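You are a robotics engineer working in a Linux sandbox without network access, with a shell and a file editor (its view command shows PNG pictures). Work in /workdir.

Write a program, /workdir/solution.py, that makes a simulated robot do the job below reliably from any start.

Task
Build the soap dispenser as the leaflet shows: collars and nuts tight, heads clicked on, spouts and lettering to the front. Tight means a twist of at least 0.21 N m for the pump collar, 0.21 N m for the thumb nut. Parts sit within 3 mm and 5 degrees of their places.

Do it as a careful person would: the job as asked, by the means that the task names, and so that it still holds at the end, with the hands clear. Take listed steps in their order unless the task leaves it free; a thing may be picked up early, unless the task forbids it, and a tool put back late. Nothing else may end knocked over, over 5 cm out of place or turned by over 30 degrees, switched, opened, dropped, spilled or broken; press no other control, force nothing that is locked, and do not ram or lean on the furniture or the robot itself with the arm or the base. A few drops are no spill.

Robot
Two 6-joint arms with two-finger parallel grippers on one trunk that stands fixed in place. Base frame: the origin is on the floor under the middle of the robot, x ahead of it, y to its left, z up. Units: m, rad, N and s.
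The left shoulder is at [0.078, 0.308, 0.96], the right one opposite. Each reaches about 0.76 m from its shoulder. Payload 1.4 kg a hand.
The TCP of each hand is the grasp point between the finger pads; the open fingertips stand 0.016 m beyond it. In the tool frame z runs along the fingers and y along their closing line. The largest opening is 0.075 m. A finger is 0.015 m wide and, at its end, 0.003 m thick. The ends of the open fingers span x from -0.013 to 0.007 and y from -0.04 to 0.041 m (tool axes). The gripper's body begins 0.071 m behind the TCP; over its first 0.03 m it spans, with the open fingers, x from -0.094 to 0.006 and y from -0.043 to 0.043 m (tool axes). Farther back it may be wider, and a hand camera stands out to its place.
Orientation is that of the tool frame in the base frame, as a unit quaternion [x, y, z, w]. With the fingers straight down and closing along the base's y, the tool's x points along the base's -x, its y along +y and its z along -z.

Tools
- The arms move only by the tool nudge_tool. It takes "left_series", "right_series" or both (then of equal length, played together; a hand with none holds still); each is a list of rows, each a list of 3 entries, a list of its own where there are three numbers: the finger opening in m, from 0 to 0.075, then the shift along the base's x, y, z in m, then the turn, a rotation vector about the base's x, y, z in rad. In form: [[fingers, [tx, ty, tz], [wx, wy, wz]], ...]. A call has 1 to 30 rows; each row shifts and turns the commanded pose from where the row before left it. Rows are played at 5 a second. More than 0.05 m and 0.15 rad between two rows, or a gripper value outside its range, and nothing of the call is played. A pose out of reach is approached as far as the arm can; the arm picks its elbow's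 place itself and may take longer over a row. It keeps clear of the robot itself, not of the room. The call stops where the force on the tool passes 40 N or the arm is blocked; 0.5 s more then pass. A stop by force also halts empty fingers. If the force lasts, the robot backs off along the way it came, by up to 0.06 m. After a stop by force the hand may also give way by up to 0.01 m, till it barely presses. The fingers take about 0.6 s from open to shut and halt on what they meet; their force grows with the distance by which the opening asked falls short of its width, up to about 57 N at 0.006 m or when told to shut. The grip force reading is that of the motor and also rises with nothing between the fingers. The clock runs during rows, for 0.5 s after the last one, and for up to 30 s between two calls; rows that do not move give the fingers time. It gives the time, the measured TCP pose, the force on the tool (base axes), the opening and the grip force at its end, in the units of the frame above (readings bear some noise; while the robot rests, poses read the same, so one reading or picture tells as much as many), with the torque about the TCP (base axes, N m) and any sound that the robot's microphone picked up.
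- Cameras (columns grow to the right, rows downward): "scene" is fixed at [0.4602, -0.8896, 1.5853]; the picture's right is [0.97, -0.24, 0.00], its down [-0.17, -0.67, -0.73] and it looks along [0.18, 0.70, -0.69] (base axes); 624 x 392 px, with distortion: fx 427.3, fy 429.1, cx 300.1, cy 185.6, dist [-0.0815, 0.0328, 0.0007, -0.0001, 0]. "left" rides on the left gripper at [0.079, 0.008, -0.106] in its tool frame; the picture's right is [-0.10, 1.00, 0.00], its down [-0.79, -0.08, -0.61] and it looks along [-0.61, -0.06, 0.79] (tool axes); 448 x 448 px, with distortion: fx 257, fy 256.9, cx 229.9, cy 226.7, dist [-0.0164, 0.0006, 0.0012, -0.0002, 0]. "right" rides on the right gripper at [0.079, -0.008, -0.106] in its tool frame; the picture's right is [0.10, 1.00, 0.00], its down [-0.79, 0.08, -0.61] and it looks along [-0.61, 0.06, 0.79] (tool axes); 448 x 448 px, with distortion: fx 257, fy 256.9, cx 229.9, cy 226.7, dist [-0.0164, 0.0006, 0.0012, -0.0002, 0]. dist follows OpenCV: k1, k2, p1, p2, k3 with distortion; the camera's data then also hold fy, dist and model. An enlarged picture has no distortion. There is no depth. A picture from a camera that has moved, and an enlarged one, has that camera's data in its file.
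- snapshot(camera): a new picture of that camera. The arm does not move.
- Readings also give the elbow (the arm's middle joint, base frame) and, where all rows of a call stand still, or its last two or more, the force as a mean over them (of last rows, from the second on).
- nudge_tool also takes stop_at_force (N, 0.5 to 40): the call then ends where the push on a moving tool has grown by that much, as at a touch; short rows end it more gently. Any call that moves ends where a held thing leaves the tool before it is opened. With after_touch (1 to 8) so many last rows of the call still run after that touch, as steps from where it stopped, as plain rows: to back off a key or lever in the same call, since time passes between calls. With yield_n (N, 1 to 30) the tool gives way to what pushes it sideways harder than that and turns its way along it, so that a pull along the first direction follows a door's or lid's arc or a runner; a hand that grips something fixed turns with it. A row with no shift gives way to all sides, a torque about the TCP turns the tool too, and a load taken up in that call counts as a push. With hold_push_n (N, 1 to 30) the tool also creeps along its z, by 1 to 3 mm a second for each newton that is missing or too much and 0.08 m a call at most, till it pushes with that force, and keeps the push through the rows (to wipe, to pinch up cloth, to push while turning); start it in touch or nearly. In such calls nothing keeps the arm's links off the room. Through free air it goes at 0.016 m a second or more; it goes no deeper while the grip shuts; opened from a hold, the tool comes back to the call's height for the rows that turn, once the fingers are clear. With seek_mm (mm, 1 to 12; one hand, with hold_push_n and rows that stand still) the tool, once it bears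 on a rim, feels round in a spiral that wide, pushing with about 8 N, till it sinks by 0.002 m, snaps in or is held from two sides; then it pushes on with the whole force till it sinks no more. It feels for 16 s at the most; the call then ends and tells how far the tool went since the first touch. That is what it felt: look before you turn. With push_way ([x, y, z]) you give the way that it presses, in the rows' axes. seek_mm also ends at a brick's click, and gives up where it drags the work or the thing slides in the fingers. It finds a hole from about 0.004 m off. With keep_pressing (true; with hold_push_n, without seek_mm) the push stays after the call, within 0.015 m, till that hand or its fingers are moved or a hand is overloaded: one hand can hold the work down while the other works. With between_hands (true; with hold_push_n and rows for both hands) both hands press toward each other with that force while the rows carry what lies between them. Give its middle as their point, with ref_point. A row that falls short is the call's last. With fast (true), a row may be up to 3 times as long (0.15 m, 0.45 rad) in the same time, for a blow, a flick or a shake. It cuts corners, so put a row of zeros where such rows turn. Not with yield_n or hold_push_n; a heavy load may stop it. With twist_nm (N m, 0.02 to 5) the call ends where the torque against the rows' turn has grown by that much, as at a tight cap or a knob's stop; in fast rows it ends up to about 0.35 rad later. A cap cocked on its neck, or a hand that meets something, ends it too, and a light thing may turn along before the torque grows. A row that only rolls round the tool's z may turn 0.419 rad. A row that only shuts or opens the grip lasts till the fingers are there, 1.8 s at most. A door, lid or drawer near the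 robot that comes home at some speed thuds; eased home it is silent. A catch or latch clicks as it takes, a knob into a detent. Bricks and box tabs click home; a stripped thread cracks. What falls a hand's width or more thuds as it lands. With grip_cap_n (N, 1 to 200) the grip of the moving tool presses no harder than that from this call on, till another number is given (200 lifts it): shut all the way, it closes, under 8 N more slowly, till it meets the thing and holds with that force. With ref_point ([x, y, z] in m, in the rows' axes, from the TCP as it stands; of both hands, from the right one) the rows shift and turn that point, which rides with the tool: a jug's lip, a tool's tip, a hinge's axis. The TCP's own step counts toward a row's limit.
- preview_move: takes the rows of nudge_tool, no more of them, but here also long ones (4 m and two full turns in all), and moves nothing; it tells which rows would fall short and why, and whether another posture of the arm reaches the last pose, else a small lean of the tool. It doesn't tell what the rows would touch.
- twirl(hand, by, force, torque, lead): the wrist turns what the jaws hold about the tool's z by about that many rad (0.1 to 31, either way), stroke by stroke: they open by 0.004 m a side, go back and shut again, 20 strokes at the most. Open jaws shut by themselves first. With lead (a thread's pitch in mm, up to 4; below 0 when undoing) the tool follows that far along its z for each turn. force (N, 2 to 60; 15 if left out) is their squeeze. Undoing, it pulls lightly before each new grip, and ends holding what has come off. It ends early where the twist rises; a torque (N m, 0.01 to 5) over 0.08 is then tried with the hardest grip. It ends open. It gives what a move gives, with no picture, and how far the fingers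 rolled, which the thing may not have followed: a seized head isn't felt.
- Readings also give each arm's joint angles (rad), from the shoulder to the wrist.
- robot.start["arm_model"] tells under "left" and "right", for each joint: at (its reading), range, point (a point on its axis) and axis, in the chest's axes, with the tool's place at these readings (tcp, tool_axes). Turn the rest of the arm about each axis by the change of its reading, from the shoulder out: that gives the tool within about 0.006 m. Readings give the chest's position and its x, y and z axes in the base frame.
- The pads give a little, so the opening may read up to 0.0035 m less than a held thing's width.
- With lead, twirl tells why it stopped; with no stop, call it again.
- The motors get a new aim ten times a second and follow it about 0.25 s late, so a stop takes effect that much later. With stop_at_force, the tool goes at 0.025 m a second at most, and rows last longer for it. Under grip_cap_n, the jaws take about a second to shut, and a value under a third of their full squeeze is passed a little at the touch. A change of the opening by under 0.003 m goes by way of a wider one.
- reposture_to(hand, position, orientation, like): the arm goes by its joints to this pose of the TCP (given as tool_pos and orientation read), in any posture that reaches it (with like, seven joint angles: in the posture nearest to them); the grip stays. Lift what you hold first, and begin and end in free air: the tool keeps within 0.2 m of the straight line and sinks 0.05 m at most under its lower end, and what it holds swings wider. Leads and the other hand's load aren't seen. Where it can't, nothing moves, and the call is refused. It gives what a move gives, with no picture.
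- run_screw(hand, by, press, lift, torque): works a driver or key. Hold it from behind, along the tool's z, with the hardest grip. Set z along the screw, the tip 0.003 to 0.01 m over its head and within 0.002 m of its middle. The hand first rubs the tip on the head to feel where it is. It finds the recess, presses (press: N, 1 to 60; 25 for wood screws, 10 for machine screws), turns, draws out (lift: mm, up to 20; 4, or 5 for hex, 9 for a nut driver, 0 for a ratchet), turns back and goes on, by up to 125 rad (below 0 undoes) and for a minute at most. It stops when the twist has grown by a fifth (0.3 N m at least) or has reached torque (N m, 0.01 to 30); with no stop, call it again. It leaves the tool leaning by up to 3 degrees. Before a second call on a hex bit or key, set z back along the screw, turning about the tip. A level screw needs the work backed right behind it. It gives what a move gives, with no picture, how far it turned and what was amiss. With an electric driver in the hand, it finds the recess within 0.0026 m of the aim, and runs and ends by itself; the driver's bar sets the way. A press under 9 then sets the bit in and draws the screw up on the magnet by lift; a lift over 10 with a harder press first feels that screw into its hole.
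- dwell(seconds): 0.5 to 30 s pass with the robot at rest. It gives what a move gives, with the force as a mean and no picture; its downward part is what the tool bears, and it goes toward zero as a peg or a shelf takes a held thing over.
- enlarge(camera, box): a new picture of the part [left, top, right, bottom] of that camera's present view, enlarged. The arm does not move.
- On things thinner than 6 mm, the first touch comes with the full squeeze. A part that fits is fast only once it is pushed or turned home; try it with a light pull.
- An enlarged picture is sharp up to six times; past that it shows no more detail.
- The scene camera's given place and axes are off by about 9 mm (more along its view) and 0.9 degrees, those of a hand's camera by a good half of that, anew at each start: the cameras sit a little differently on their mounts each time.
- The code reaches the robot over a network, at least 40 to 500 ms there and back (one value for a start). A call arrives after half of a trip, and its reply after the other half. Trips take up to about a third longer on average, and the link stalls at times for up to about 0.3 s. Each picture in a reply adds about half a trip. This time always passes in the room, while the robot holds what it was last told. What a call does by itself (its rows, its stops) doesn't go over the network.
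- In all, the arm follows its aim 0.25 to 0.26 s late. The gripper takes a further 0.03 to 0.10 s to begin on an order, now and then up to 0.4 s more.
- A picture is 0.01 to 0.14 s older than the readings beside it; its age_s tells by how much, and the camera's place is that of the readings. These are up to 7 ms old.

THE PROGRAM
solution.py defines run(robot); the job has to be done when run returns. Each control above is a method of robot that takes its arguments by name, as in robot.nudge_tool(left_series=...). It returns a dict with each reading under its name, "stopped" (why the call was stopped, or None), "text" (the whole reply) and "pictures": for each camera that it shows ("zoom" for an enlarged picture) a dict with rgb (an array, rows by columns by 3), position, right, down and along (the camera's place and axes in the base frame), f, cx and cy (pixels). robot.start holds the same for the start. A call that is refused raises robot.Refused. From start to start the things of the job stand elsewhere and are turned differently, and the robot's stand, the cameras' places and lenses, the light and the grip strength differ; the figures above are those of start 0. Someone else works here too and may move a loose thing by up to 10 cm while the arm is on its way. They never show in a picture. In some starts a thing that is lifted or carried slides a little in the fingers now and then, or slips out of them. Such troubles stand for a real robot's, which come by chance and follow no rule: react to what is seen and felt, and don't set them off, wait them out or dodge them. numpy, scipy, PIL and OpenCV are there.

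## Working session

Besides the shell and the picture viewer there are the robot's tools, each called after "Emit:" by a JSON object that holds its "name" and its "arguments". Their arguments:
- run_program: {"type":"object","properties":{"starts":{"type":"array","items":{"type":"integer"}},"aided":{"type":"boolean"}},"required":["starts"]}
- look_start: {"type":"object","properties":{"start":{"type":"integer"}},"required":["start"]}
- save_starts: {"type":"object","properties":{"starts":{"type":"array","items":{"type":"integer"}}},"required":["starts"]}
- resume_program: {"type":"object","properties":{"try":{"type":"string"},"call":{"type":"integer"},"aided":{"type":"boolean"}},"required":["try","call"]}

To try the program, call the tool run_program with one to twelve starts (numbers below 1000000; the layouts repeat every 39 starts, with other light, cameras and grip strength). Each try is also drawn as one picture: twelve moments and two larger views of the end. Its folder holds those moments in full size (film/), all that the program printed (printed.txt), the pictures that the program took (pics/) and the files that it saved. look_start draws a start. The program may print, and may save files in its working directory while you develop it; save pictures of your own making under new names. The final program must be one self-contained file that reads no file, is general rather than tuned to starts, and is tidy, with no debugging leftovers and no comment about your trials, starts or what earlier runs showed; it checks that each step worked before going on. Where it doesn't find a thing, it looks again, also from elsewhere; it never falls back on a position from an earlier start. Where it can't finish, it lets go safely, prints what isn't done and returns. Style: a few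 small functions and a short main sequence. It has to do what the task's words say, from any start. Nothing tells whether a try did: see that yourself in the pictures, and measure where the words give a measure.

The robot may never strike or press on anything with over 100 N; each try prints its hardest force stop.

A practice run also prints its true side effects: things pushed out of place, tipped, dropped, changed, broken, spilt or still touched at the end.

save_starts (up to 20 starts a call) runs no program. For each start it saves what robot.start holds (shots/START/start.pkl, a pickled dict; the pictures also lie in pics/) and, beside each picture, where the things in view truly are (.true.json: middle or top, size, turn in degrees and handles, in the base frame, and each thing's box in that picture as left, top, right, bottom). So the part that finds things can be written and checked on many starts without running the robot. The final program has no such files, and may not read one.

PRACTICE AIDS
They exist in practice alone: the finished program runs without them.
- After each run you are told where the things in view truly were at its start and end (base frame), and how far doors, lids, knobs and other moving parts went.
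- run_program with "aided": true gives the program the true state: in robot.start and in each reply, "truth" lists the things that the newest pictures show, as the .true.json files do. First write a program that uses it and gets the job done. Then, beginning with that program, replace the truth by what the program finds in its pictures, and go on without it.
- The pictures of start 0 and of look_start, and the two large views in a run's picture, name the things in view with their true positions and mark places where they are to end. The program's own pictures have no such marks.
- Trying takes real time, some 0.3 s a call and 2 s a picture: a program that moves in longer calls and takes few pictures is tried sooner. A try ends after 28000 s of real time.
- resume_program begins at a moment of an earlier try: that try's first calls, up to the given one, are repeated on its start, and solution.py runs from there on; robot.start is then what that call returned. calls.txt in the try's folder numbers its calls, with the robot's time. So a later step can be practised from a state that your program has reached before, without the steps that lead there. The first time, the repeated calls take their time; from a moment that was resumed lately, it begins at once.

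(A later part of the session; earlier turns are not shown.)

```bash
cd /workdir && cat dev/vis.py dev/shapes.py
```

```text
from kin import *
from scipy.spatial import ConvexHull
MM=1e-3
def inv(T): return np.linalg.inv(T)
def app(T,P): return np.asarray(P)@T[:3,:3].T+T[:3,3]
def unit(v): return v/np.linalg.norm(v,axis=-1,keepdims=True)
def exp6(d):
    T=tr(d[:3]); T[:3,:3]=Rot.from_rotvec(d[3:]).as_matrix(); return T
def log6(T): return np.r_[T[:3,3],Rot.from_matrix(T[:3,:3]).as_rotvec()]
def campose(p):
    T=tr(np.array(p['position'])); T[:3,:3]=Rot.from_matrix(np.c_[p['right'],p['down'],p['along']]).as_matrix(); return T
def circle(c,r,axis=(0,0,1),n=24):
    a=unit(np.array(axis,float)); u=unit(np.cross(a,[1,0,0] if abs(a[0])<.9 else [0,1,0])); t=np.linspace(0,2*np.pi,n+1)[:,None]
    return np.array(c)+r*(np.cos(t)*u+np.sin(t)*np.cross(a,u))
class Shape:
    def __init__(s): s.segs=[]; s.rods=[]; s.solids=[]; s.verts=[]
    def path(s,P):
        P=np.array(P,float)*MM; s.segs+=list(zip(P[:-1],P[1:])); return s
    def solid(s,P):
        P=np.array(P,float)*MM; h=ConvexHull(P); s.solids.append(np.unique(h.equations.round(6),axis=0)); s.verts.append(P[h.vertices]); return s
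    def rect(s,x0,x1,y0,y1,z,r=0):
        if r==0: return s.path([[x0,y0,z],[x1,y0,z],[x1,y1,z],[x0,y1,z],[x0,y0,z]])
        P=outline(x0,x1,y0,y1,z,r); return s.path(np.r_[P,P[:1]])
    def box(s,x0,x1,y0,y1,z0,z1,r=0):
        s.rect(x0,x1,y0,y1,z0,r).rect(x0,x1,y0,y1,z1,r).solid(np.r_[outline(x0,x1,y0,y1,z0,r),outline(x0,x1,y0,y1,z1,r)])
        for x in (x0+r,x1-r):
            for y in (y0+r,y1-r):
                if r: s.limb([x,y,z0],[x,y,z1],r)
                else: s.path([[x,y,z0],[x,y,z1]])
        return s
    def limb(s,a,b,r,r1=None):
        s.rods.append((np.array(a)*MM,np.array(b)*MM,r*MM,(r if r1 is None else r1)*MM)); return s
    def ring(s,c,r,axis=(0,0,1)): return s.path(circle(c,r,axis,48))
    def lathe(s,prof,x=0,y=0,rings=True):
        for (r0,z0),(r1,z1) in zip(prof,prof[1:]):
            if z1!=z0: s.limb([x,y,z0],[x,y,z1],r0,r1).solid(np.r_[circle([x,y,z0],r0),circle([x,y,z1],r1)])
        for r,z in prof:
            if rings: s.ring([x,y,z],r)
        return s
    def edges(s,eye):
        S=list(s.segs)
        for a,b,r0,r1 in s.rods:
            ax=unit(b-a); d=eye-a; h=d@ax; d=d-h*ax; L=np.linalg.norm(d); c=(r0+(r1-r0)*h/np.linalg.norm(b-a))/L
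            if abs(c)<1:
                for sg in(-1,1):
                    n=c*d/L+sg*np.sqrt(1-c*c)*np.cross(ax,d/L); S.append((a+r0*n,b+r1*n))
        return np.array(S)
def outline(x0,x1,y0,y1,z,r):
    t=np.linspace(0,np.pi/2,5)
    return np.concatenate([np.c_[x+r*np.cos(t+k*np.pi/2),y+r*np.sin(t+k*np.pi/2),0*t+z] for k,(x,y) in enumerate(((x1-r,y1-r),(x0+r,y1-r),(x0+r,y0+r),(x1-r,y0+r)))])
def hidden(P,eye,solids,grow):
    out=np.zeros(len(P),bool)
    for E in solids:
        a=P@E[:,:3].T+E[:,3]-grow; b=E[:,:3]@eye+E[:,3]-grow
        with np.errstate(all='ignore'): t=a/(a-b)
        lo=np.where(a>0,np.where(b>0,2,t),0).max(1); hi=np.where((b>0)&(a<=0),t,1).min(1)
        out|=lo<hi
    return out
class View:
    def __init__(s,p):
        s.p=p; s.rgb=p['rgb']; s.f=p['f']; s.c=np.array([p['cx'],p['cy']]); s.size=np.array(s.rgb.shape[1::-1])
        im=cv2.GaussianBlur(s.rgb.astype(np.float32),(0,0),1.0); L=im.mean(2,keepdims=True)
        F=np.concatenate([L,1.5*(im-L)],2)
        gx=cv2.Sobel(F,-1,1,0)/8; gy=cv2.Sobel(F,-1,0,1)/8
        s.J=np.stack([(gx*gx).sum(2),(gx*gy).sum(2),(gy*gy).sum(2)],2)
        s.floor=np.sqrt(np.median(s.J[...,0]+s.J[...,2]))*1.5+.012*cv2.GaussianBlur(L,(0,0),4)
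    def px(s,P): return P[...,:2]/P[...,2:]*s.f+s.c
    def response(s,U,N):
        U=U.astype(np.float32); J=cv2.remap(s.J,U[...,0],U[...,1],cv2.INTER_LINEAR); fl=cv2.remap(s.floor,U[...,0],U[...,1],cv2.INTER_LINEAR,borderMode=cv2.BORDER_REPLICATE)
        a,b=N[:,:1],N[:,1:]; nn=J[...,0]*a*a+2*J[...,1]*a*b+J[...,2]*b*b; tt=J[...,0]+J[...,2]-nn
        g=np.maximum(np.sqrt(np.maximum(nn,0))-1.5*np.sqrt(np.maximum(tt,0)),0)
        return g,g/(g+2*fl)
def sample(view,shape,T,others=(),step=4):
    eye=inv(T)[:3,3]; S=shape.edges(eye); C=app(T,S); ok=(C[...,2]>.02).all(1); idx=np.nonzero(ok)[0]
    n=np.linalg.norm(np.diff(view.px(C[ok]),axis=1)[:,0],axis=1).clip(0,1500)/step; cum=np.r_[0,np.cumsum(n)]
    t=np.arange(.5,cum[-1]); k=np.searchsorted(cum,t)-1; fr=(t-cum[k])/n[k]; k=idx[k]
    P=S[k,0]+fr[:,None]*(S[k,1]-S[k,0]); U=view.px(app(T,P)); ok=((U>3)&(U<view.size-4)).all(1)
    ok[ok]&=~hidden(P[ok],eye,shape.solids,-1.5e-4)
    for sh,To,grow in others:
        M=inv(To); ok[ok]&=~hidden(app(M@T,P[ok]),M[:3,3],sh.solids,grow)
    return k[ok],fr[ok]
def points(view,shape,T,k,fr):
    S=shape.edges(inv(T)[:3,3]); P=S[k,0]+fr[:,None]*(S[k,1]-S[k,0]); C=app(T,P); U=view.px(C)
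    D=unit(view.px(app(T,P+1e-4*unit(S[k,1]-S[k,0])))-U)
    return P,C,U,np.c_[D[:,1],-D[:,0]]
def match(view,U,N,sig):
    R=int(np.ceil(3*sig))+1; s=np.arange(-R,R+1.)
    g,w=view.response(U[:,None]+s[:,None]*N[:,None],N)
    a,b,c=g[:,:-2],g[:,1:-1],g[:,2:]; off=s[1:-1]+np.clip(.5*(a-c)/np.minimum(a-2*b+c,-1e-6),-.5,.5)
    sc=np.where((b>=a)&(b>c),w[:,1:-1]**2*np.exp(-.5*(off/sig)**2),0); j=sc.argmax(1); i=np.arange(len(U))
    return off[i,j],sc[i,j]
def jac(view,T,P,C,N):
    G=np.c_[N,-(N*C[:,:2]).sum(1)/C[:,2]]*view.f/C[:,2:]@T[:3,:3]
    return np.c_[G,np.cross(P,G)]
def refine(view,shape,T,T0,W0,others=(),sigs=(5,4,3,2,2,1.5,1.2,1.2,1.2)):
    for it,sig in enumerate(sigs):
        if it%3==0: k,fr=sample(view,shape,T,others)
        if len(k)<8: return T,np.zeros((6,6)),0
        P,C,U,N=points(view,shape,T,k,fr); d,w=match(view,U,N,sig); J=jac(view,T,P,C,N)
        H=J.T@(J*w[:,None])/(4*sig**2); T=T@exp6(np.linalg.solve(H+W0,J.T@(w*d)/(4*sig**2)-W0@log6(inv(T0)@T)))
    return T,H,w.mean()
def shifts(view,shape,T,R,others=(),top=3):
    k,fr=sample(view,shape,T,others,6)
    if len(k)<8: return []
    if len(k)>250: i=np.linspace(0,len(k)-1,250).astype(int); k,fr=k[i],fr[i]
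    P,C,U,N=points(view,shape,T,k,fr); st=max(2,R/30); g=np.arange(-R,R+.1,st); G=np.stack(np.meshgrid(g,g),2).reshape(-1,2)
    sc=(view.response(U[:,None]+G,N)[1]**2).mean(0).reshape(len(g),-1).astype(np.float32)
    sc=cv2.GaussianBlur(sc,(0,0),.7); pk=np.nonzero((sc>=cv2.dilate(sc,np.ones((5,5)))).ravel())[0]; pk=pk[np.argsort(-sc.ravel()[pk])[:top]]
    c=C.mean(0); out=[]
    for i in pk:
        b=np.r_[(view.px(c)+G[i]-view.c)/view.f,1]; ax=np.cross(unit(c),unit(b)); out.append((sc.ravel()[i],exp6(np.r_[0,0,0,ax])@T))
    return out
def fit(view,shape,T0,sd,R,others=(),top=4):
    W0=np.diag(1/np.array(sd)**2)
    res=[refine(view,shape,T,T0,W0,others) for _,T in shifts(view,shape,T0,R,others,top)]
    return max(res,key=lambda r:r[2],default=(T0,np.zeros((6,6)),0))
def draw(view,items,others=(),scale=1,flip=True,gain=1.3):
    im=cv2.resize(np.clip(view.rgb[...,::-1]*gain,0,255).astype(np.uint8),None,fx=scale,fy=scale,interpolation=cv2.INTER_CUBIC)
    for shape,T in items:
        k,fr=sample(view,shape,T,others,3)
        if not len(k): continue
        P,C,U,N=points(view,shape,T,k,fr); d,w=match(view,U,N,1.2)
        for u,ww in zip(U,w):
            x,y=np.round((u+.5)*scale-.5).astype(int); im[y,x]=(0,255,0) if ww>.15 else (255,0,255)
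    return im[::-1,::-1].copy() if flip else im
def sheet(ims,cols,name='/workdir/dev/v.png'):
    ims=list(ims); h=max(i.shape[0] for i in ims); w=max(i.shape[1] for i in ims)
    ims=[cv2.copyMakeBorder(i,0,h-i.shape[0],0,w-i.shape[1],0) for i in ims]
    while len(ims)%cols: ims.append(ims[0]*0)
    cv2.imwrite(name,np.vstack([np.hstack(ims[k:k+cols]) for k in range(0,len(ims),cols)]))
def fitdims(make,dims,free,obs,sigs=(4,3,2,2,1.5,1.2,1.2,1.2),sd=3):
    """obs: list of [view,T,others]; joint fit of dimensions (mm) and poses"""
    d0=dict(dims)
    for sig in sigs:
        sh=make(**dims); shs=[make(**{**dims,n:dims[n]+.01}) for n in free]; nf=len(free); H=np.zeros((nf+6*len(obs),)*2); g=np.zeros(len(H)); sc=[]
        for i,(v,T,oth) in enumerate(obs):
            k,fr=sample(v,sh,T,oth,3); P,C,U,N=points(v,sh,T,k,fr); d,w=match(v,U,N,sig); sc.append(w.mean())
            J=np.zeros((len(k),len(H))); J[:,nf+6*i:nf+6*i+6]=jac(v,T,P,C,N)
            for j,s2 in enumerate(shs): J[:,j]=((points(v,s2,T,k,fr)[2]-U)*N).sum(1)/.01
            H+=J.T@(J*w[:,None])/sig**2; g+=J.T@(w*d)/sig**2
        H+=np.diag(np.r_[[1/sd**2]*nf,([1/.003**2]*3+[1/.02**2]*3)*len(obs)]); g[:nf]-=np.array([dims[n]-d0[n] for n in free])/sd**2
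        x=np.linalg.solve(H,g)
        for j,n in enumerate(free): dims[n]+=x[j]
        for i,o in enumerate(obs): o[1]=o[1]@exp6(x[nf+6*i:nf+6*i+6])
    e=np.sqrt(np.diag(np.linalg.inv(H)))
    print(' '.join('%s=%.2f(%.2f)'%(n,dims[n],e[j]) for j,n in enumerate(free)),np.round(sc,2))
    return dims
from vis import *
def bracket():
    s=Shape().box(-138,138,-43,28,0,28,5).box(-100,100,28,30.7,0,77.2)
    for x in(-68,0,68):
        s.rect(x-24.9,x+24.9,-21.9,21.9,28).rect(x-22.9,x+22.9,-36.9,-31.1,28)
    for x in(-124,124): s.lathe([(7,28),(7,115.6),(4,115.6),(4,136)],x)
    for x in(-34.5,34.5): s.ring([x,28,62.6],2.5,(0,1,0))
    return s
```

```bash
cd /workdir && cat dev/cal2.py dev/cal.py dev/dump.py dev/mont.py dev/tr.py
```

```text
from shapes import *
from scipy.optimize import least_squares
np.set_printoptions(precision=1)
def frames(h,q,geo=np.zeros((6,6))):
    A=[tr(.06,.3*side(h),.96),tr(SHOULDER,0,0),tr(0,0,UPPER),tr(FORE,0,DROP),tr(0,0,-WRIST),np.eye(4)]; T=np.eye(4); F=[]
    for a,ax,qq,g in zip(A,AX,q,geo): T=T@a@exp6(g)@rot(ax,qq); F.append(T)
    return F,T@tr(-CRANK,0,-FINGER)@rot(1,np.pi)
AX=[2,1,1,1,0,2];VERB=False
def grav(h,q):
    F,T=frames(h,q); M=[(1,1.3,[0,0,.13]),(2,1.,[.125,0,.05]),(3,.45,[0,0,-.05]),(4,.35,[0,0,-.01]),(5,.75,[0,0,-.08])]
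    return np.array([sum(np.cross(app(F[k],c)-F[j][:3,3],[0,0,-9.8*m])@F[j][:3,AX[j]] for k,m,c in M if k>=j) for j in range(6)])
def mount(h):
    s=side(h); T=tr(.079,.008*s,-.106); T[:3,:3]=Rot.from_matrix(np.c_[[-.097*s,.995,0],[-.787,-.077*s,-.612],[-.609,-.06*s,.791]]).as_matrix(); return T
def load(run,h):
    B,O=pickle.load(open(f'/workdir/runs/{run}/cal.pkl','rb')); O=[o for o in O if o['h']==h]
    for o in O:
        o['Tr']=mat(o['read'][h+'_tool_pos'],o['read'][h+'_orientation']); o['qj']=own(h,o['read'][h+'_joint angles'])
    Mn=np.median([log6(inv(mount(h))@inv(o['Tr'])@o['C']) for o in O],0); M=mount(h)@exp6(Mn)
    if VERB: print(np.array([log6(inv(M)@inv(o['Tr'])@o['C']) for o in O[:8]])*1e3)
    for o in O:
        Tt=o['C']@inv(M); o['q']=ik(h,Tt); o['W']=np.linalg.cholesky(inv(inv(o['H'])*.5+np.diag([.0005]*3+[.002]*3)**2)).T; o['g']=grav(h,o['q']); o['lag']=ik(h,o['cmd'])-o['q']
    return B,O,M
TERMS={'off':6,'mount':6,'B':3,'flex':6,'lash':6,'scale':6,'geo':36,'gs':6,'sin':12}
SD={'off':.05,'mount':np.array([.005]*3+[.01]*3),'B':np.array([.001,.001,.006]),'flex':.02,'lash':.02,'scale':.03,'geo':np.tile([.002]*3+[.01]*3,6),'gs':.02,'sin':.02}
def solve(h,B,O,M,use,show=True):
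    def un(x):
        p={k:np.zeros(n) for k,n in TERMS.items()}; i=0
        for k in use: p[k]=x[i:i+TERMS[k]]; i+=TERMS[k]
        return p
    def err(p,o):
        q=o['q']; q=q+p['off']+p['flex']*o['g']+p['lash']*np.clip(o['lag']/np.array([.004,.008,.008,.008,.008,.008]),-1,1)+p['scale']*q+p['gs']*np.tanh(o['g']/.1)+p['sin'][:6]*np.sin(2*q)+p['sin'][6:]*np.cos(2*q)
        Tt=frames(h,q,p['geo'].reshape(6,6))[1]; b=p['B']
        Tm=B@exp6([b[0],b[1],0,0,0,b[2]])@inv(o['T'])@inv(M@exp6(p['mount']))
        Bp=inv(Tt@M@exp6(p['mount']))@B@exp6([b[0],b[1],0,0,0,b[2]]); return log6(inv(o['T'])@Bp)
    sd=np.concatenate([SD[k]*np.ones(TERMS[k]) for k in use])
    f=lambda x:np.r_[np.concatenate([o['W']@err(un(x),o) for o in O]),x/sd]
    x=sd*0
    for it in range(5):
        r=f(x)
        if it<2: J=np.array([(f(x+1e-6*d)-r)/1e-6 for d in np.eye(len(x))]).T
        w=np.ones(len(r)) if it<2 else np.r_[1/np.sqrt(1+(r[:-len(x)]/1.5)**2),np.ones(len(x))]
        x=x-np.linalg.solve(J.T@(J*w[:,None]),J.T@(w*r))
    p=un(x); E=np.array([err(p,o) for o in O])
    print(use[3:],'rms',np.sqrt((E**2).mean(0))*1e3)
    if show: print('     ',*[(k,p[k]*1e3) for k in use if k not in('geo','B')])
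    return p,E
if __name__=='__main__':
  for run in('006_start18','006_start10'):
    for h in('left','right'):
        B,O,M=load(run,h); print(run,h)
        for ex in([],['flex'],['flex','lash'],['flex','gs'],['flex','scale'],['flex','geo']): solve(h,B,O,M,['off','mount','B']+ex,ex==['flex','lash'])
from shapes import *
import sys
BR=bracket()
for run in sys.argv[1:]:
    L=pickle.load(open(f'/workdir/runs/{run}/log.pkl','rb')); b=L[0]
    B=tr(*b['centre'][:2],.75)@rot(2,np.radians(b['yaw']))@tr(0,.006,0); out=[]; ims=[]; t0=time.time()
    for h in('left','right'):
        E=None
        for e in L[1:]:
            if e['cam']!=h or e['tag']!='bracket': continue
            v=View(e['pic']); C=campose(v.p); best=(None,None,0)
            for trial in range(3):
                T0=(np.eye(4) if E is None else E)@inv(C)@B
                c=[]
                for a in ((0,),(-.06,0,.06),np.arange(-.15,.16,.05))[trial]:
                    for sc in ((1,),(.96,1.04),(.92,1,1.08))[trial]:
                        T1=T0@rot(2,a); T1[:3,3]*=sc
                        c+=shifts(v,BR,T1,(24,40,60)[trial])
                for _,T in sorted(c,key=lambda r:-r[0])[:(2,5,10)[trial]]:
                    r=refine(v,BR,T,T0,np.diag(1/np.array([.02]*3+[.1]*3)**2),sigs=(6,5,4,4,3,3,2,2,1.5,1.2,1.2,1.2))
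                    if r[2]>best[2]: best=r
                if best[2]>.36: break
            T,H,sc=best
            if sc>.33: E=T@inv(inv(C)@B); out.append(dict(h=h,C=C,T=T,H=H,sc=sc,read=e['read'],cmd=e['cmd']))
            print('%.2f'%sc,end=' ',flush=True)
        print()
    print(time.time()-t0)
    pickle.dump((B,out),open(f'/workdir/runs/{run}/cal.pkl','wb'))
import sys,pickle,cv2,os,numpy as np
L=pickle.load(open(sys.argv[1]+'/log.pkl','rb')); os.makedirs('dev/d',exist_ok=True)
for i,e in enumerate(L):
    im=e['pic']['rgb'][...,::-1]
    if e['cam']!='scene': im=im[::-1,::-1]
    cv2.imwrite('dev/d/%d.png'%i,im); print(i,e['tag'],end='; ')
import sys,cv2,numpy as np
# mont.py out cols gain files...
out,cols,gain=sys.argv[1],int(sys.argv[2]),float(sys.argv[3])
ims=[cv2.imread(f) for f in sys.argv[4:]]
h=max(i.shape[0] for i in ims);w=max(i.shape[1] for i in ims)
T=[]
for i,f in zip(ims,sys.argv[4:]):
    c=np.zeros((h,w,3),np.uint8);c[:i.shape[0],:i.shape[1]]=np.clip(i*gain,0,255)
    cv2.putText(c,f.split('/')[-1][:-4],(3,12),0,.4,(0,255,255),1);T.append(c)
while len(T)%cols:T.append(T[0]*0)
cv2.imwrite(out,np.vstack([np.hstack(T[k:k+cols]) for k in range(0,len(T),cols)]))
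import json,pickle,sys,numpy as np
for s in range(20):
    T={}
    for c in('scene','left','right'):
        for t in json.load(open(f'shots/{s}/pics/000_{c}.true.json'))['things']:
            T[(t['name'],tuple(t['centre']))]=t
    st=pickle.load(open(f'shots/{s}/start.pkl','rb'))
    sc=st['pictures']['scene']
    print('==',s,'scene',np.round(sc['position'],2),int(sc['f']),sc['rgb'].shape,'L',np.round(st['left_tool_pos'],2),'R',np.round(st['right_tool_pos'],2),st['pictures']['left']['f'], st['pictures']['left']['rgb'].shape)
    seen=set()
    for (n,c),t in sorted(T.items()):
        if n in seen or n in('pump collar','pump head'): continue
        seen.add(n)
        print('  ',n[:14],c,t['yaw'],t['tilt'],end=';')
    print()
```

```bash
cd /workdir && python3 dev/dump.py runs/005_start12; echo; cat dev/e3.py; cat runs/005_start12/printed.txt | tail -40; cat shots/12/pics/000_scene.true.json | head -c 3000
```

```text
0 grip; 1 ; 2 grip; 3 grip; 4 bracket; 5 bracket; 6 bracket; 7 bracket; 8 bracket; 9 bracket; 10 bracket; 11 bracket; 12 bracket; 13 bracket; 14 bracket; 15 bracket; 16 mat; 17 parts; 18 parts; 19 parts; 20 parts; 21 parts; 22 mat; 23 parts; 24 parts; 25 parts; 26 parts; 27 parts; 28 mat; 29 parts; 30 parts; 31 parts; 32 parts; 33 parts; 34 mat; 35 parts; 36 parts; 37 parts; 38 parts; 39 parts; 40 lmat; 41 lparts; 42 lparts; 43 lparts; 44 lmat; 45 lparts; 46 lparts; 47 lparts; 48 bottle; 49 bottle; 50 bottle; 51 bottle; 
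def run(robot):
    x=X(robot); R='right';L='left'
    x.go(L,pose([.30,.35,1.0],0,10))
    # gripper photos
    x.go(R,pose([.36,-.15,.97],0,0)); x.go(L,pose([.33,.12,1.05],-85,35))
    x.pic(L,None,'grip'); x.pic('scene',None)
    x.go(L,pose([.33,.02,1.08],-85,50)); 
    x.pic(L,None,'grip')
    x.go(L,pose([.33,.12,1.05],-85,35))
    x.go(R,pose([.36,-.15,.97],90,0)); x.pic(L,None,'grip')
    x.go(L,pose([.30,.35,1.0],0,10))
    B=np.array([.444,-.091,.78])
    for p,yaw,pit in (([.46,-.15,.96],20,10),([.49,-.12,.93],25,20),([.48,-.16,.93],60,20),([.5,-.1,.93],10,35)):
        x.go(R,pose(p,yaw,pit)); zoom(x,R,B,.33,'bracket'); zoom(x,R,B,.1,'bracket'); zoom(x,R,B+[0,-.125,.07],.1,'bracket')
    x.go(R,pose([.40,-.385,.95],0,20))
    for p,yaw,pit in (([.42,-.385,.93],0,10),([.43,-.385,.85],0,40),([.38,-.385,.82],0,35),([.44,-.385,.93],0,45)):
        x.go(R,pose(p,yaw,pit)); x.pic(R,None,'mat')
        for P,s in (([.357,-.385,.768],.08),([.428,-.385,.766],.06),([.295,-.35,.765],.06),([.495,-.385,.875],.07),([.495,-.385,.82],.18)):
            u=zoom(x,R,P,s,'parts')
    x.go(R,pose([.3,-.45,1.],0,10))
    for p,yaw,pit in (([.39,.225,.93],0,5),([.40,.225,.84],0,30)):
        x.go(L,pose(p,yaw,pit)); x.pic(L,None,'lmat')
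        for P,s in (([.378,.225,.773],.08),([.303,.225,.77],.3),([.303,.315,.77],.1)):
            zoom(x,L,P,s,'lparts')
    x.go(L,pose([.35,.2,.96],0,20))
    for p,yaw,pit in (([.32,0,.96],-50,20),([.32,-.04,.93],-50,45)):
        x.go(L,pose(p,yaw,pit)); zoom(x,L,[.279,-.031,.812],.16,'bottle'); zoom(x,L,[.279,-.031,.865],.06,'bottle')
    x.go(L,pose([.4,.2,.96],0,20))
    x.save()
    q0=ik(L,x.cmd[L]); D=[]
    for k in list(range(0,-14,-1))+list(range(-14,16)):
        q=q0+k*.002*np.array([1,1,1,1,1,1]); x.goq(L,q); D.append((q,x.q(L),x.pose(L)))
    pickle.dump(D,open('ramp.pkl','wb'))
{"time_s": 0.0, "things": [{"name": "dispenser bracket", "centre": [0.444, -0.091, 0.818], "size": [0.276, 0.074, 0.136], "yaw": -94.0, "tilt": 0, "foot_top_z": [0.75, 0.886], "box": [257, 122, 320, 209]}, {"name": "shampoo plate", "centre": [0.378, 0.225, 0.773], "size": [0.044, 0.004, 0.03], "yaw": -90.0, "tilt": 0, "foot_top_z": [0.758, 0.788], "box": [219, 129, 226, 141]}, {"name": "shampoo refill", "centre": [0.588, 0.215, 0.774], "size": [0.048, 0.042, 0.124], "yaw": -10.0, "tilt": 90, "foot_top_z": [0.75, 0.798], "box": [261, 111, 283, 133]}, {"name": "pump insert", "centre": [0.495, -0.323, 0.831], "size": [0.023, 0.023, 0.139], "yaw": -90.0, "tilt": 0, "foot_top_z": [0.762, 0.901], "box": [345, 169, 355, 214]}, {"name": "conditioner plate", "centre": [0.378, 0.135, 0.773], "size": [0.044, 0.004, 0.03], "yaw": -90.0, "tilt": 0, "foot_top_z": [0.758, 0.788], "box": [231, 141, 238, 152]}, {"name": "conditioner refill", "centre": [0.587, 0.281, 0.771], "size": [0.048, 0.042, 0.124], "yaw": -122.0, "tilt": 90, "foot_top_z": [0.75, 0.792], "box": [252, 107, 283, 123]}, {"name": "pump insert", "centre": [0.495, -0.385, 0.831], "size": [0.023, 0.023, 0.139], "yaw": -90.0, "tilt":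 0, "foot_top_z": [0.762, 0.901], "box": [360, 181, 370, 226]}, {"name": "body wash plate", "centre": [0.378, 0.315, 0.773], "size": [0.044, 0.004, 0.03], "yaw": -90.0, "tilt": 0, "foot_top_z": [0.758, 0.788], "box": [209, 119, 215, 129]}, {"name": "body wash refill", "centre": [0.279, -0.031, 0.812], "size": [0.048, 0.042, 0.124], "yaw": 15.0, "tilt": 0, "foot_top_z": [0.75, 0.874], "box": [215, 150, 239, 194]}, {"name": "pump insert", "centre": [0.495, -0.447, 0.831], "size": [0.023, 0.023, 0.139], "yaw": -90.0, "tilt": 0, "foot_top_z": [0.762, 0.901], "box": [376, 194, 385, 240]}, {"name": "lock bar", "centre": [0.303, 0.225, 0.77], "size": [0.276, 0.046, 0.008], "yaw": -90.0, "tilt": 0, "foot_top_z": [0.766, 0.774], "box": [204, 135, 220, 165]}, {"name": "pump collar", "centre": [0.428, -0.315, 0.766], "size": [0.031, 0.031, 0.017], "yaw": -90.0, "tilt": 0, "foot_top_z": [0.758, 0.775], "box": [319, 213, 331, 225]}, {"name": "pump head", "centre": [0.357, -0.315, 0.768], "size": [0.024, 0.05, 0.02], "yaw": -90.0, "tilt": 0, "foot_top_z": [0.758, 0.778], "box": [294, 220, 312, 232]}, {"name": "pump collar", "centre": [0.428, -0.385, 0.766], "size": [0.031, 0.031, 0.017], "yaw": -90.0, "tilt": 0, "foot_top_z": [0.758, 0.775], "box": [334, 227, 347, 240]}, {"name": "pump head", "centre": [0.357, -0.385, 0.768], "size": [0.024, 0.05, 0.02], "yaw": -90.0, "tilt": 0, "foot_top_z": [0.758, 0.778], "box": [308, 235, 326, 247]}, {"name": "pump collar", "centre": [0.428, -0.455, 0.766], "size": [0.031, 0.031, 0.017], "yaw": -90.0, "tilt": 0, "foot_top_z": [0.758, 0.775], "box": [351, 243, 364, 257]}]}
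```

View /workdir/start0/pics/000_scene.png

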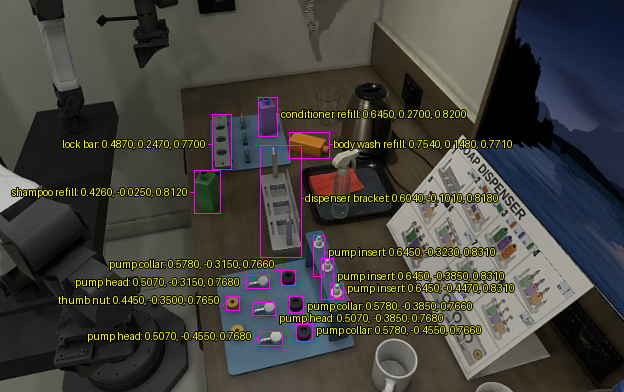

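```bash
cd /workdir && python3 dev/mont.py dev/v.png 4 1.3 dev/d/{16,17,18,19,20,21,23,24,25,26,27,22}.png && python3 dev/mont.py dev/v2.png 4 1.3 dev/d/{29,30,31,32,33,35,36,38,39,48,49,51}.png
```

```text
(no output)
```

View /workdir/dev/v.png

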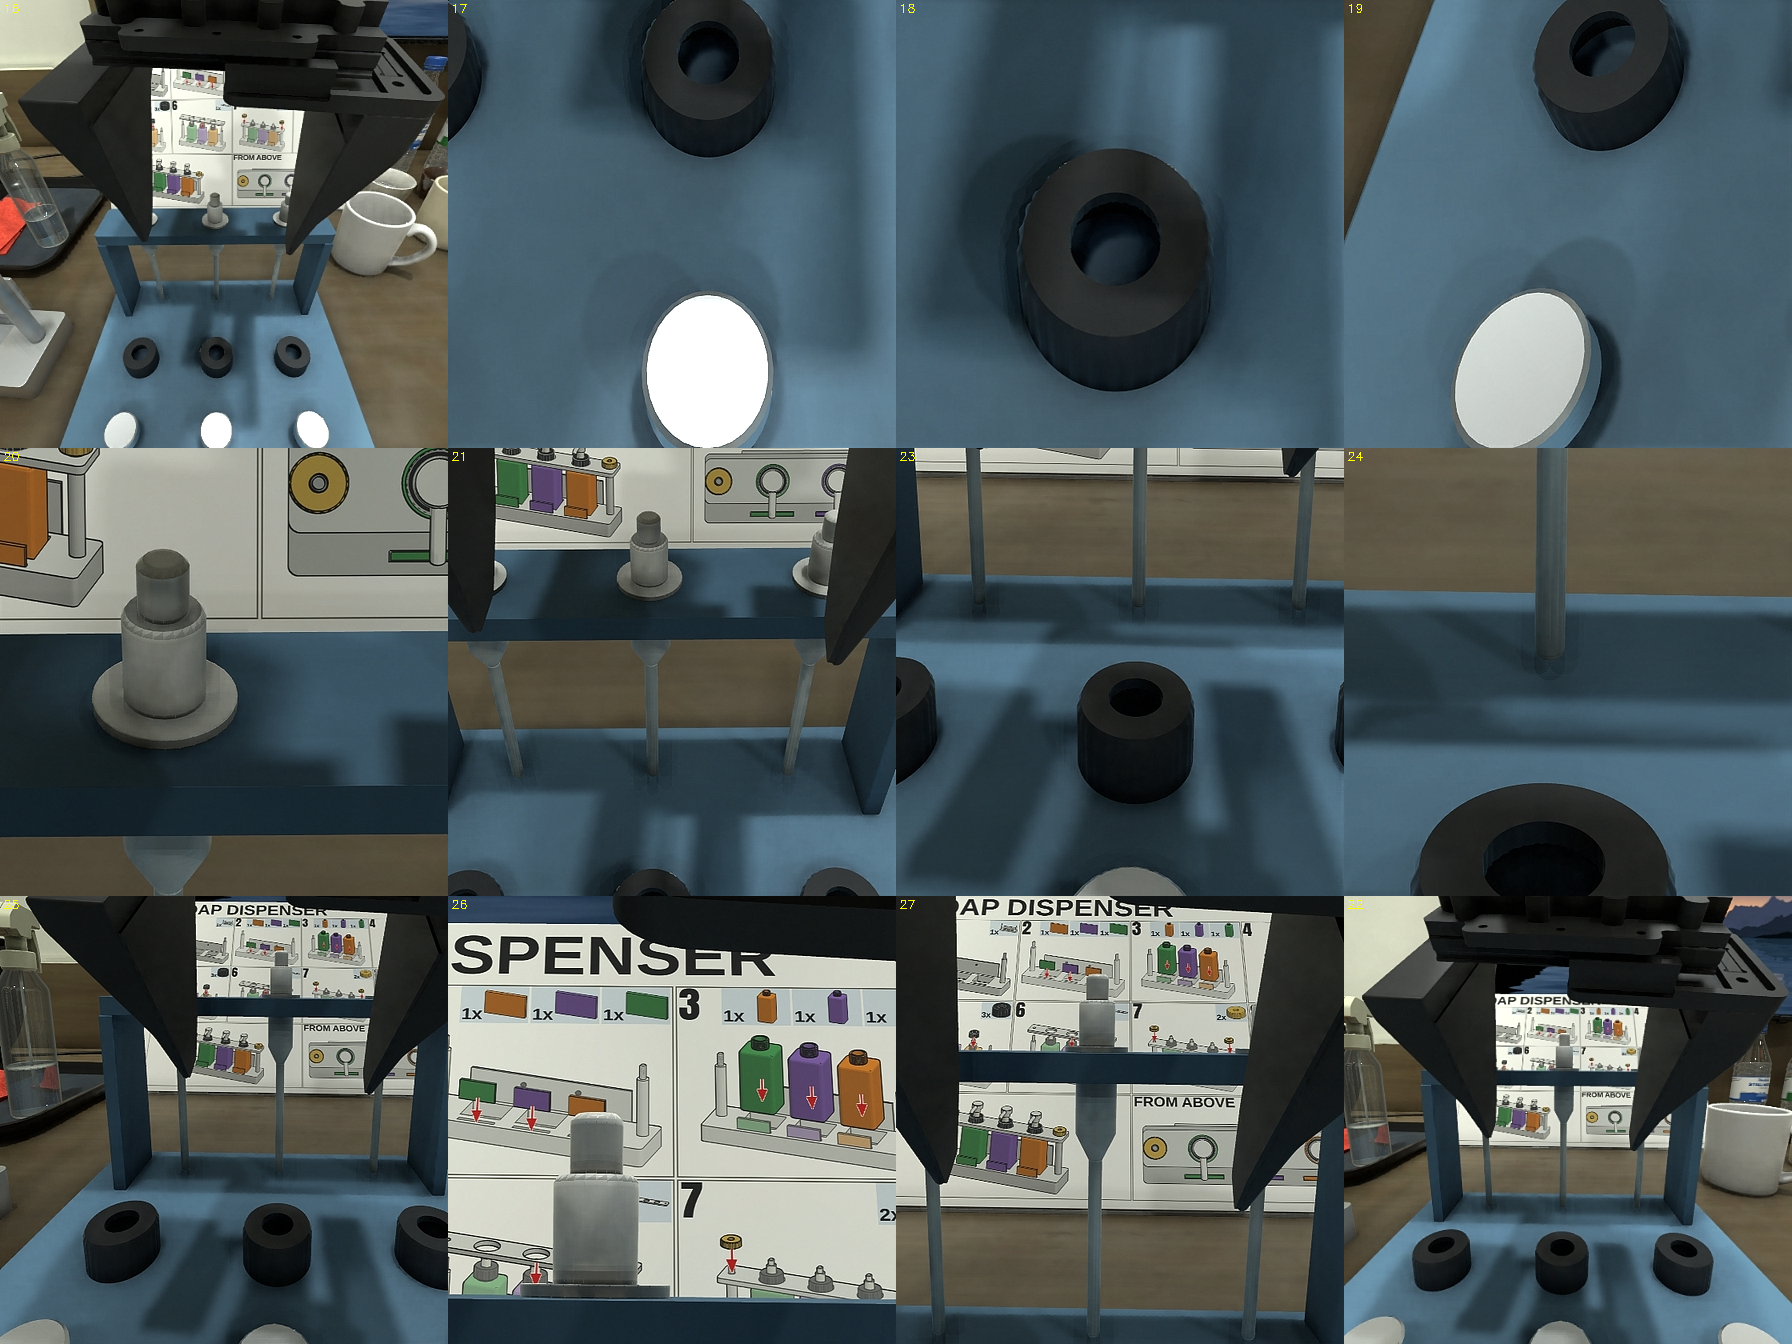

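View /workdir/dev/v2.png

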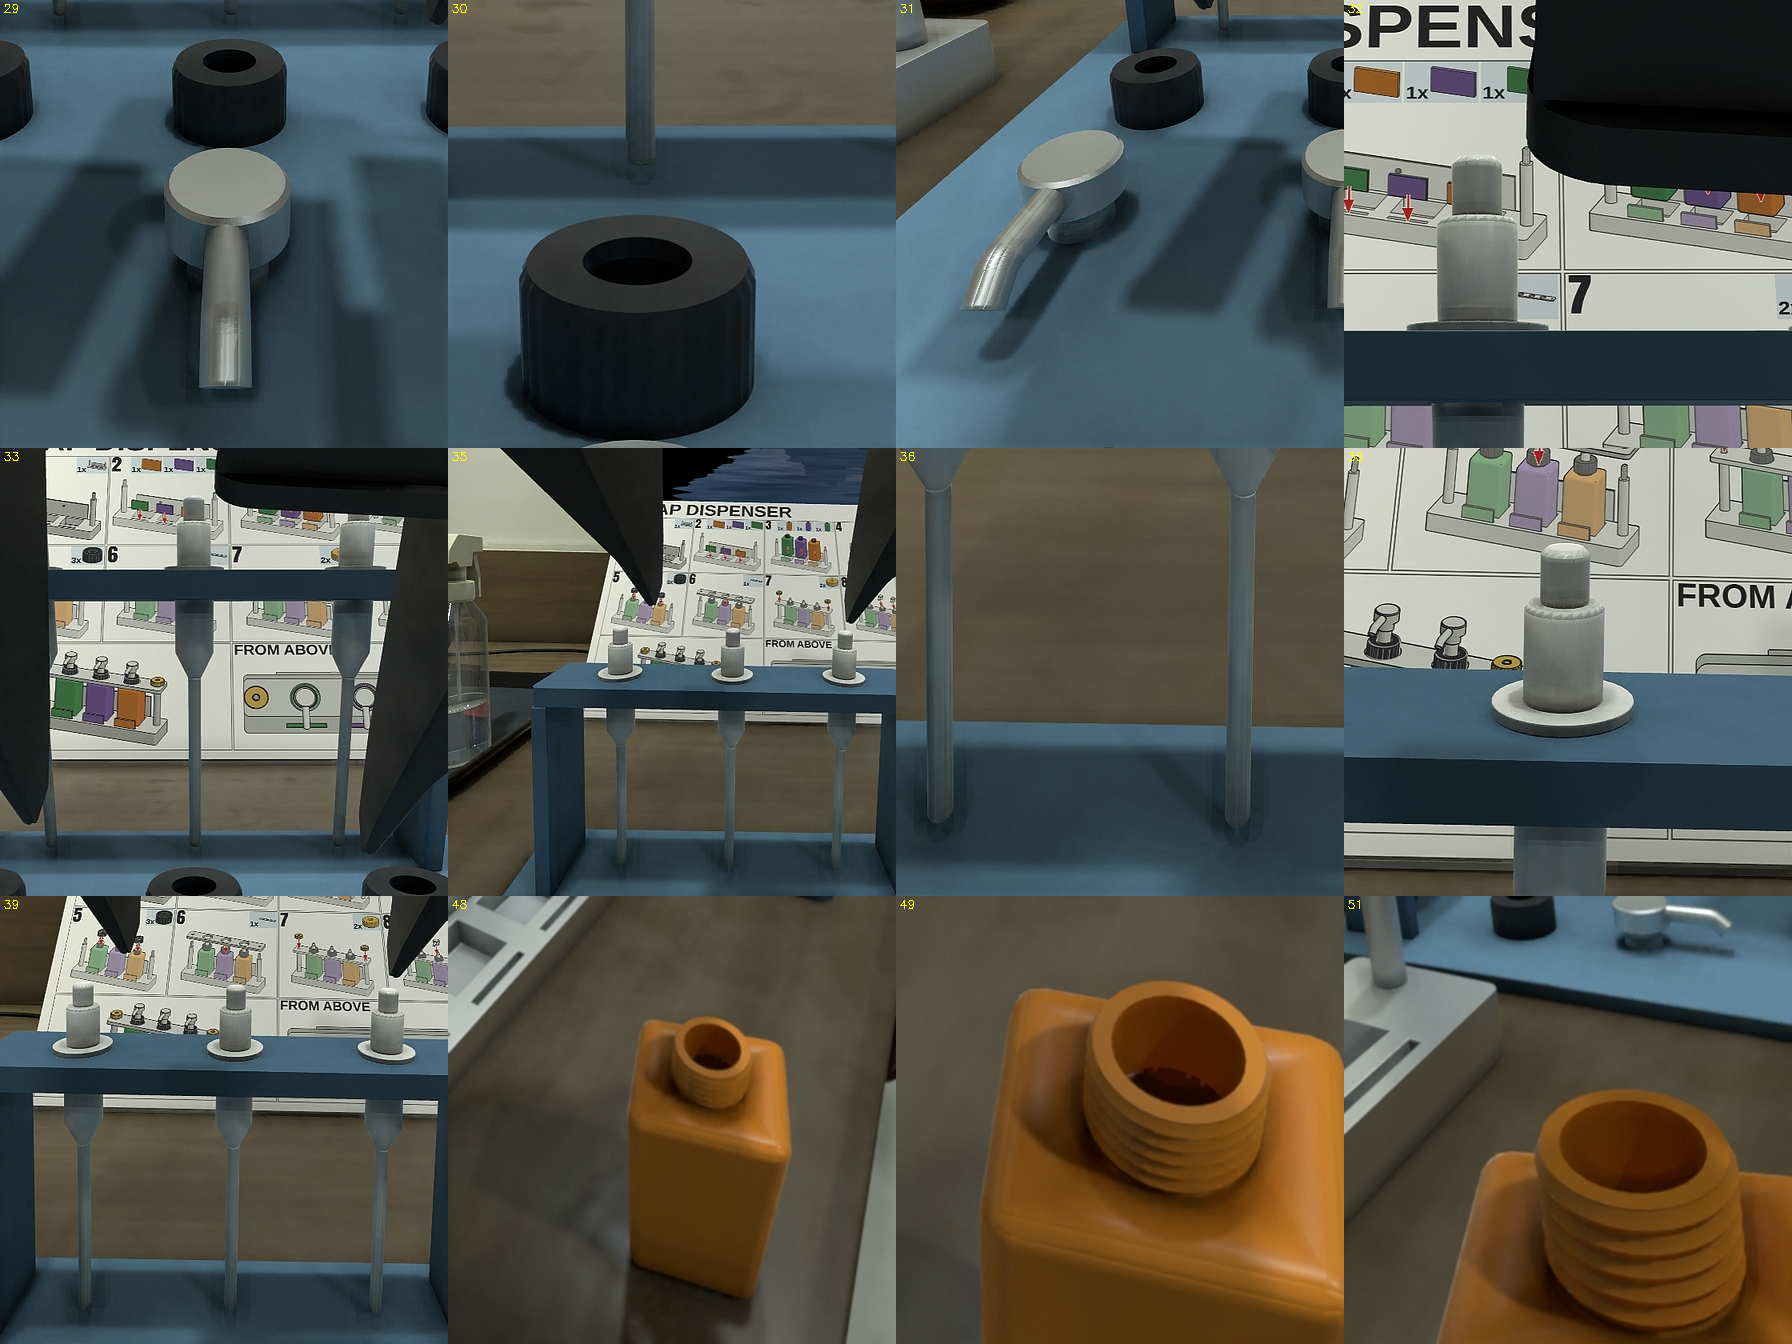

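```bash
cd /workdir && python3 dev/mont.py dev/v.png 4 1.3 dev/d/{40,41,42,43,44,45,46,47,4,5,6,7}.png && python3 dev/dump.py runs/007_start10 && cat dev/e5.py dev/e4.py
```

```text
0 g; 1 g; 2 g; 3 g; 4 g; def run(robot):
    x=X(robot); R='right';L='left'
    x.go(R,pose([.34,-.08,1.05],0,30)); x.go(L,pose([.33,.12,1.0],-85,50),hold=3)
    zoom(x,L,(x.pose(R)@[-.02,0,-.04,1])[:3],.24,'g')
    x.go(L,pose([.33,.08,1.07],-85,38),hold=3)
    x.go(R,pose([.34,-.08,.97],0,0),hold=3)
    zoom(x,L,(x.pose(R)@[-.0,0,-.07,1])[:3],.3,'g')
    zoom(x,L,(x.pose(R)@[-.02,0,-.02,1])[:3],.14,'g')
    x.go(R,pose([.34,-.08,.97],90,0),hold=3)
    zoom(x,L,(x.pose(R)@[-.06,0,-.04,1])[:3],.2,'g')
    x.go(R,pose([.34,-.08,.97],0,0),hold=3)
    for h in (R,):
        P=(x.pose(h)@[-.0,0,-.06,1])[:3]; u=proj(robot.start['pictures']['scene'],P)[0]
        x.pic('scene',[u[0]-96,u[1]-60,u[0]+96,u[1]+60],'g')
    x.go(L,pose([.3,.4,1.0],0,10))
    x.go(R,pose([.42,-.6,.95],-30,35)); x.g[R]=0
    def show(t):
        r=x.last; print(t,'%.1f'%r['time'],np.round((ik(R,x.cmd[R])-x.q(R))*1e3).astype(int),np.round((x.pose(R)-x.cmd[R])[:3,3]*1e3,1),r['right_force'],r['right_ft_torque'],'z',r['right_tool_pos'][2])
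    for ease in (0,1):
      for tgt in (pose([.42,-.6,.85],-30,35),pose([.38,-.5,.95],10,20)):
        q0=ik(R,x.cmd[R]);q1=ik(R,tgt);n=9;t=np.arange(1,n+1)/n
        if ease: t=t*t*(3-2*t)
        x.play(R,[fk(R,q0+(q1-q0)*k) for k in t]); show('e%d'%ease)
        for i in range(2): x.call('dwell',seconds=.5); show('  ')
    x.go(R,pose([.42,-.6,.85],-30,35)); x.go(R,pose([.42,-.6,.79],-30,35))
    for z in np.arange(.775,.70,-.005):
        x.go(R,pose([.42,-.6,z],-30,35),hold=2); show('p')
        if abs(x.last['right_force'][2])>25 or x.last['stopped']: break
    x.go(R,pose([.42,-.6,.85],-30,35))
    x.save()
def run(robot):
    x=X(robot); rng=np.random.default_rng(1)
    b=[t for t in robot.start['truth'] if 'bracket' in t['name']][0]; B=np.array(b['centre'])-[0,0,.03]; x.log.append(b)
    home={h:pose([.28,.45*side(h),1.0],0,10) for h in x.g}
    for h in home: x.go(h,home[h])
    for h in home:
        n=0; s=side(h)
        for g in (.075,.05,.025,0.):
            x.g[h]=g; x.play(h,[x.cmd[h]]*3); x.pic(h,[0,0,447,447],'finger')
        x.g[h]=.075
        while n<26:
            az=np.degrees(np.arctan2(B[1]-.3*s,B[0]-.06))
            T=pose([0,0,0],az+rng.uniform(-70,70),rng.uniform(-10,50))@rot(0,rng.uniform(-.2,.2))
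            c=(T@[.079,0,-.106,1])[:3]; a=np.radians(rng.uniform(5,25)); d=T[:3,:3]@unit(np.array([-np.sin(a),rng.uniform(-.2,.2),np.cos(a)]))
            T[:3,3]=B-d*rng.uniform(.22,.4)-c
            if not .93<T[2,3]<1.1 or margin(h,T)<.1 or T[0,3]>B[0]+.04 or T[0,3]<.22 or T[1,3]*s<-.15: continue
            x.go(h,T,hold=1); n+=1
            zoom(x,h,B,.34,'bracket'); x.log[-1]['cmd']=x.cmd[h]
        x.go(h,home[h])
    x.save()
def unit(v): return v/np.linalg.norm(v)
```

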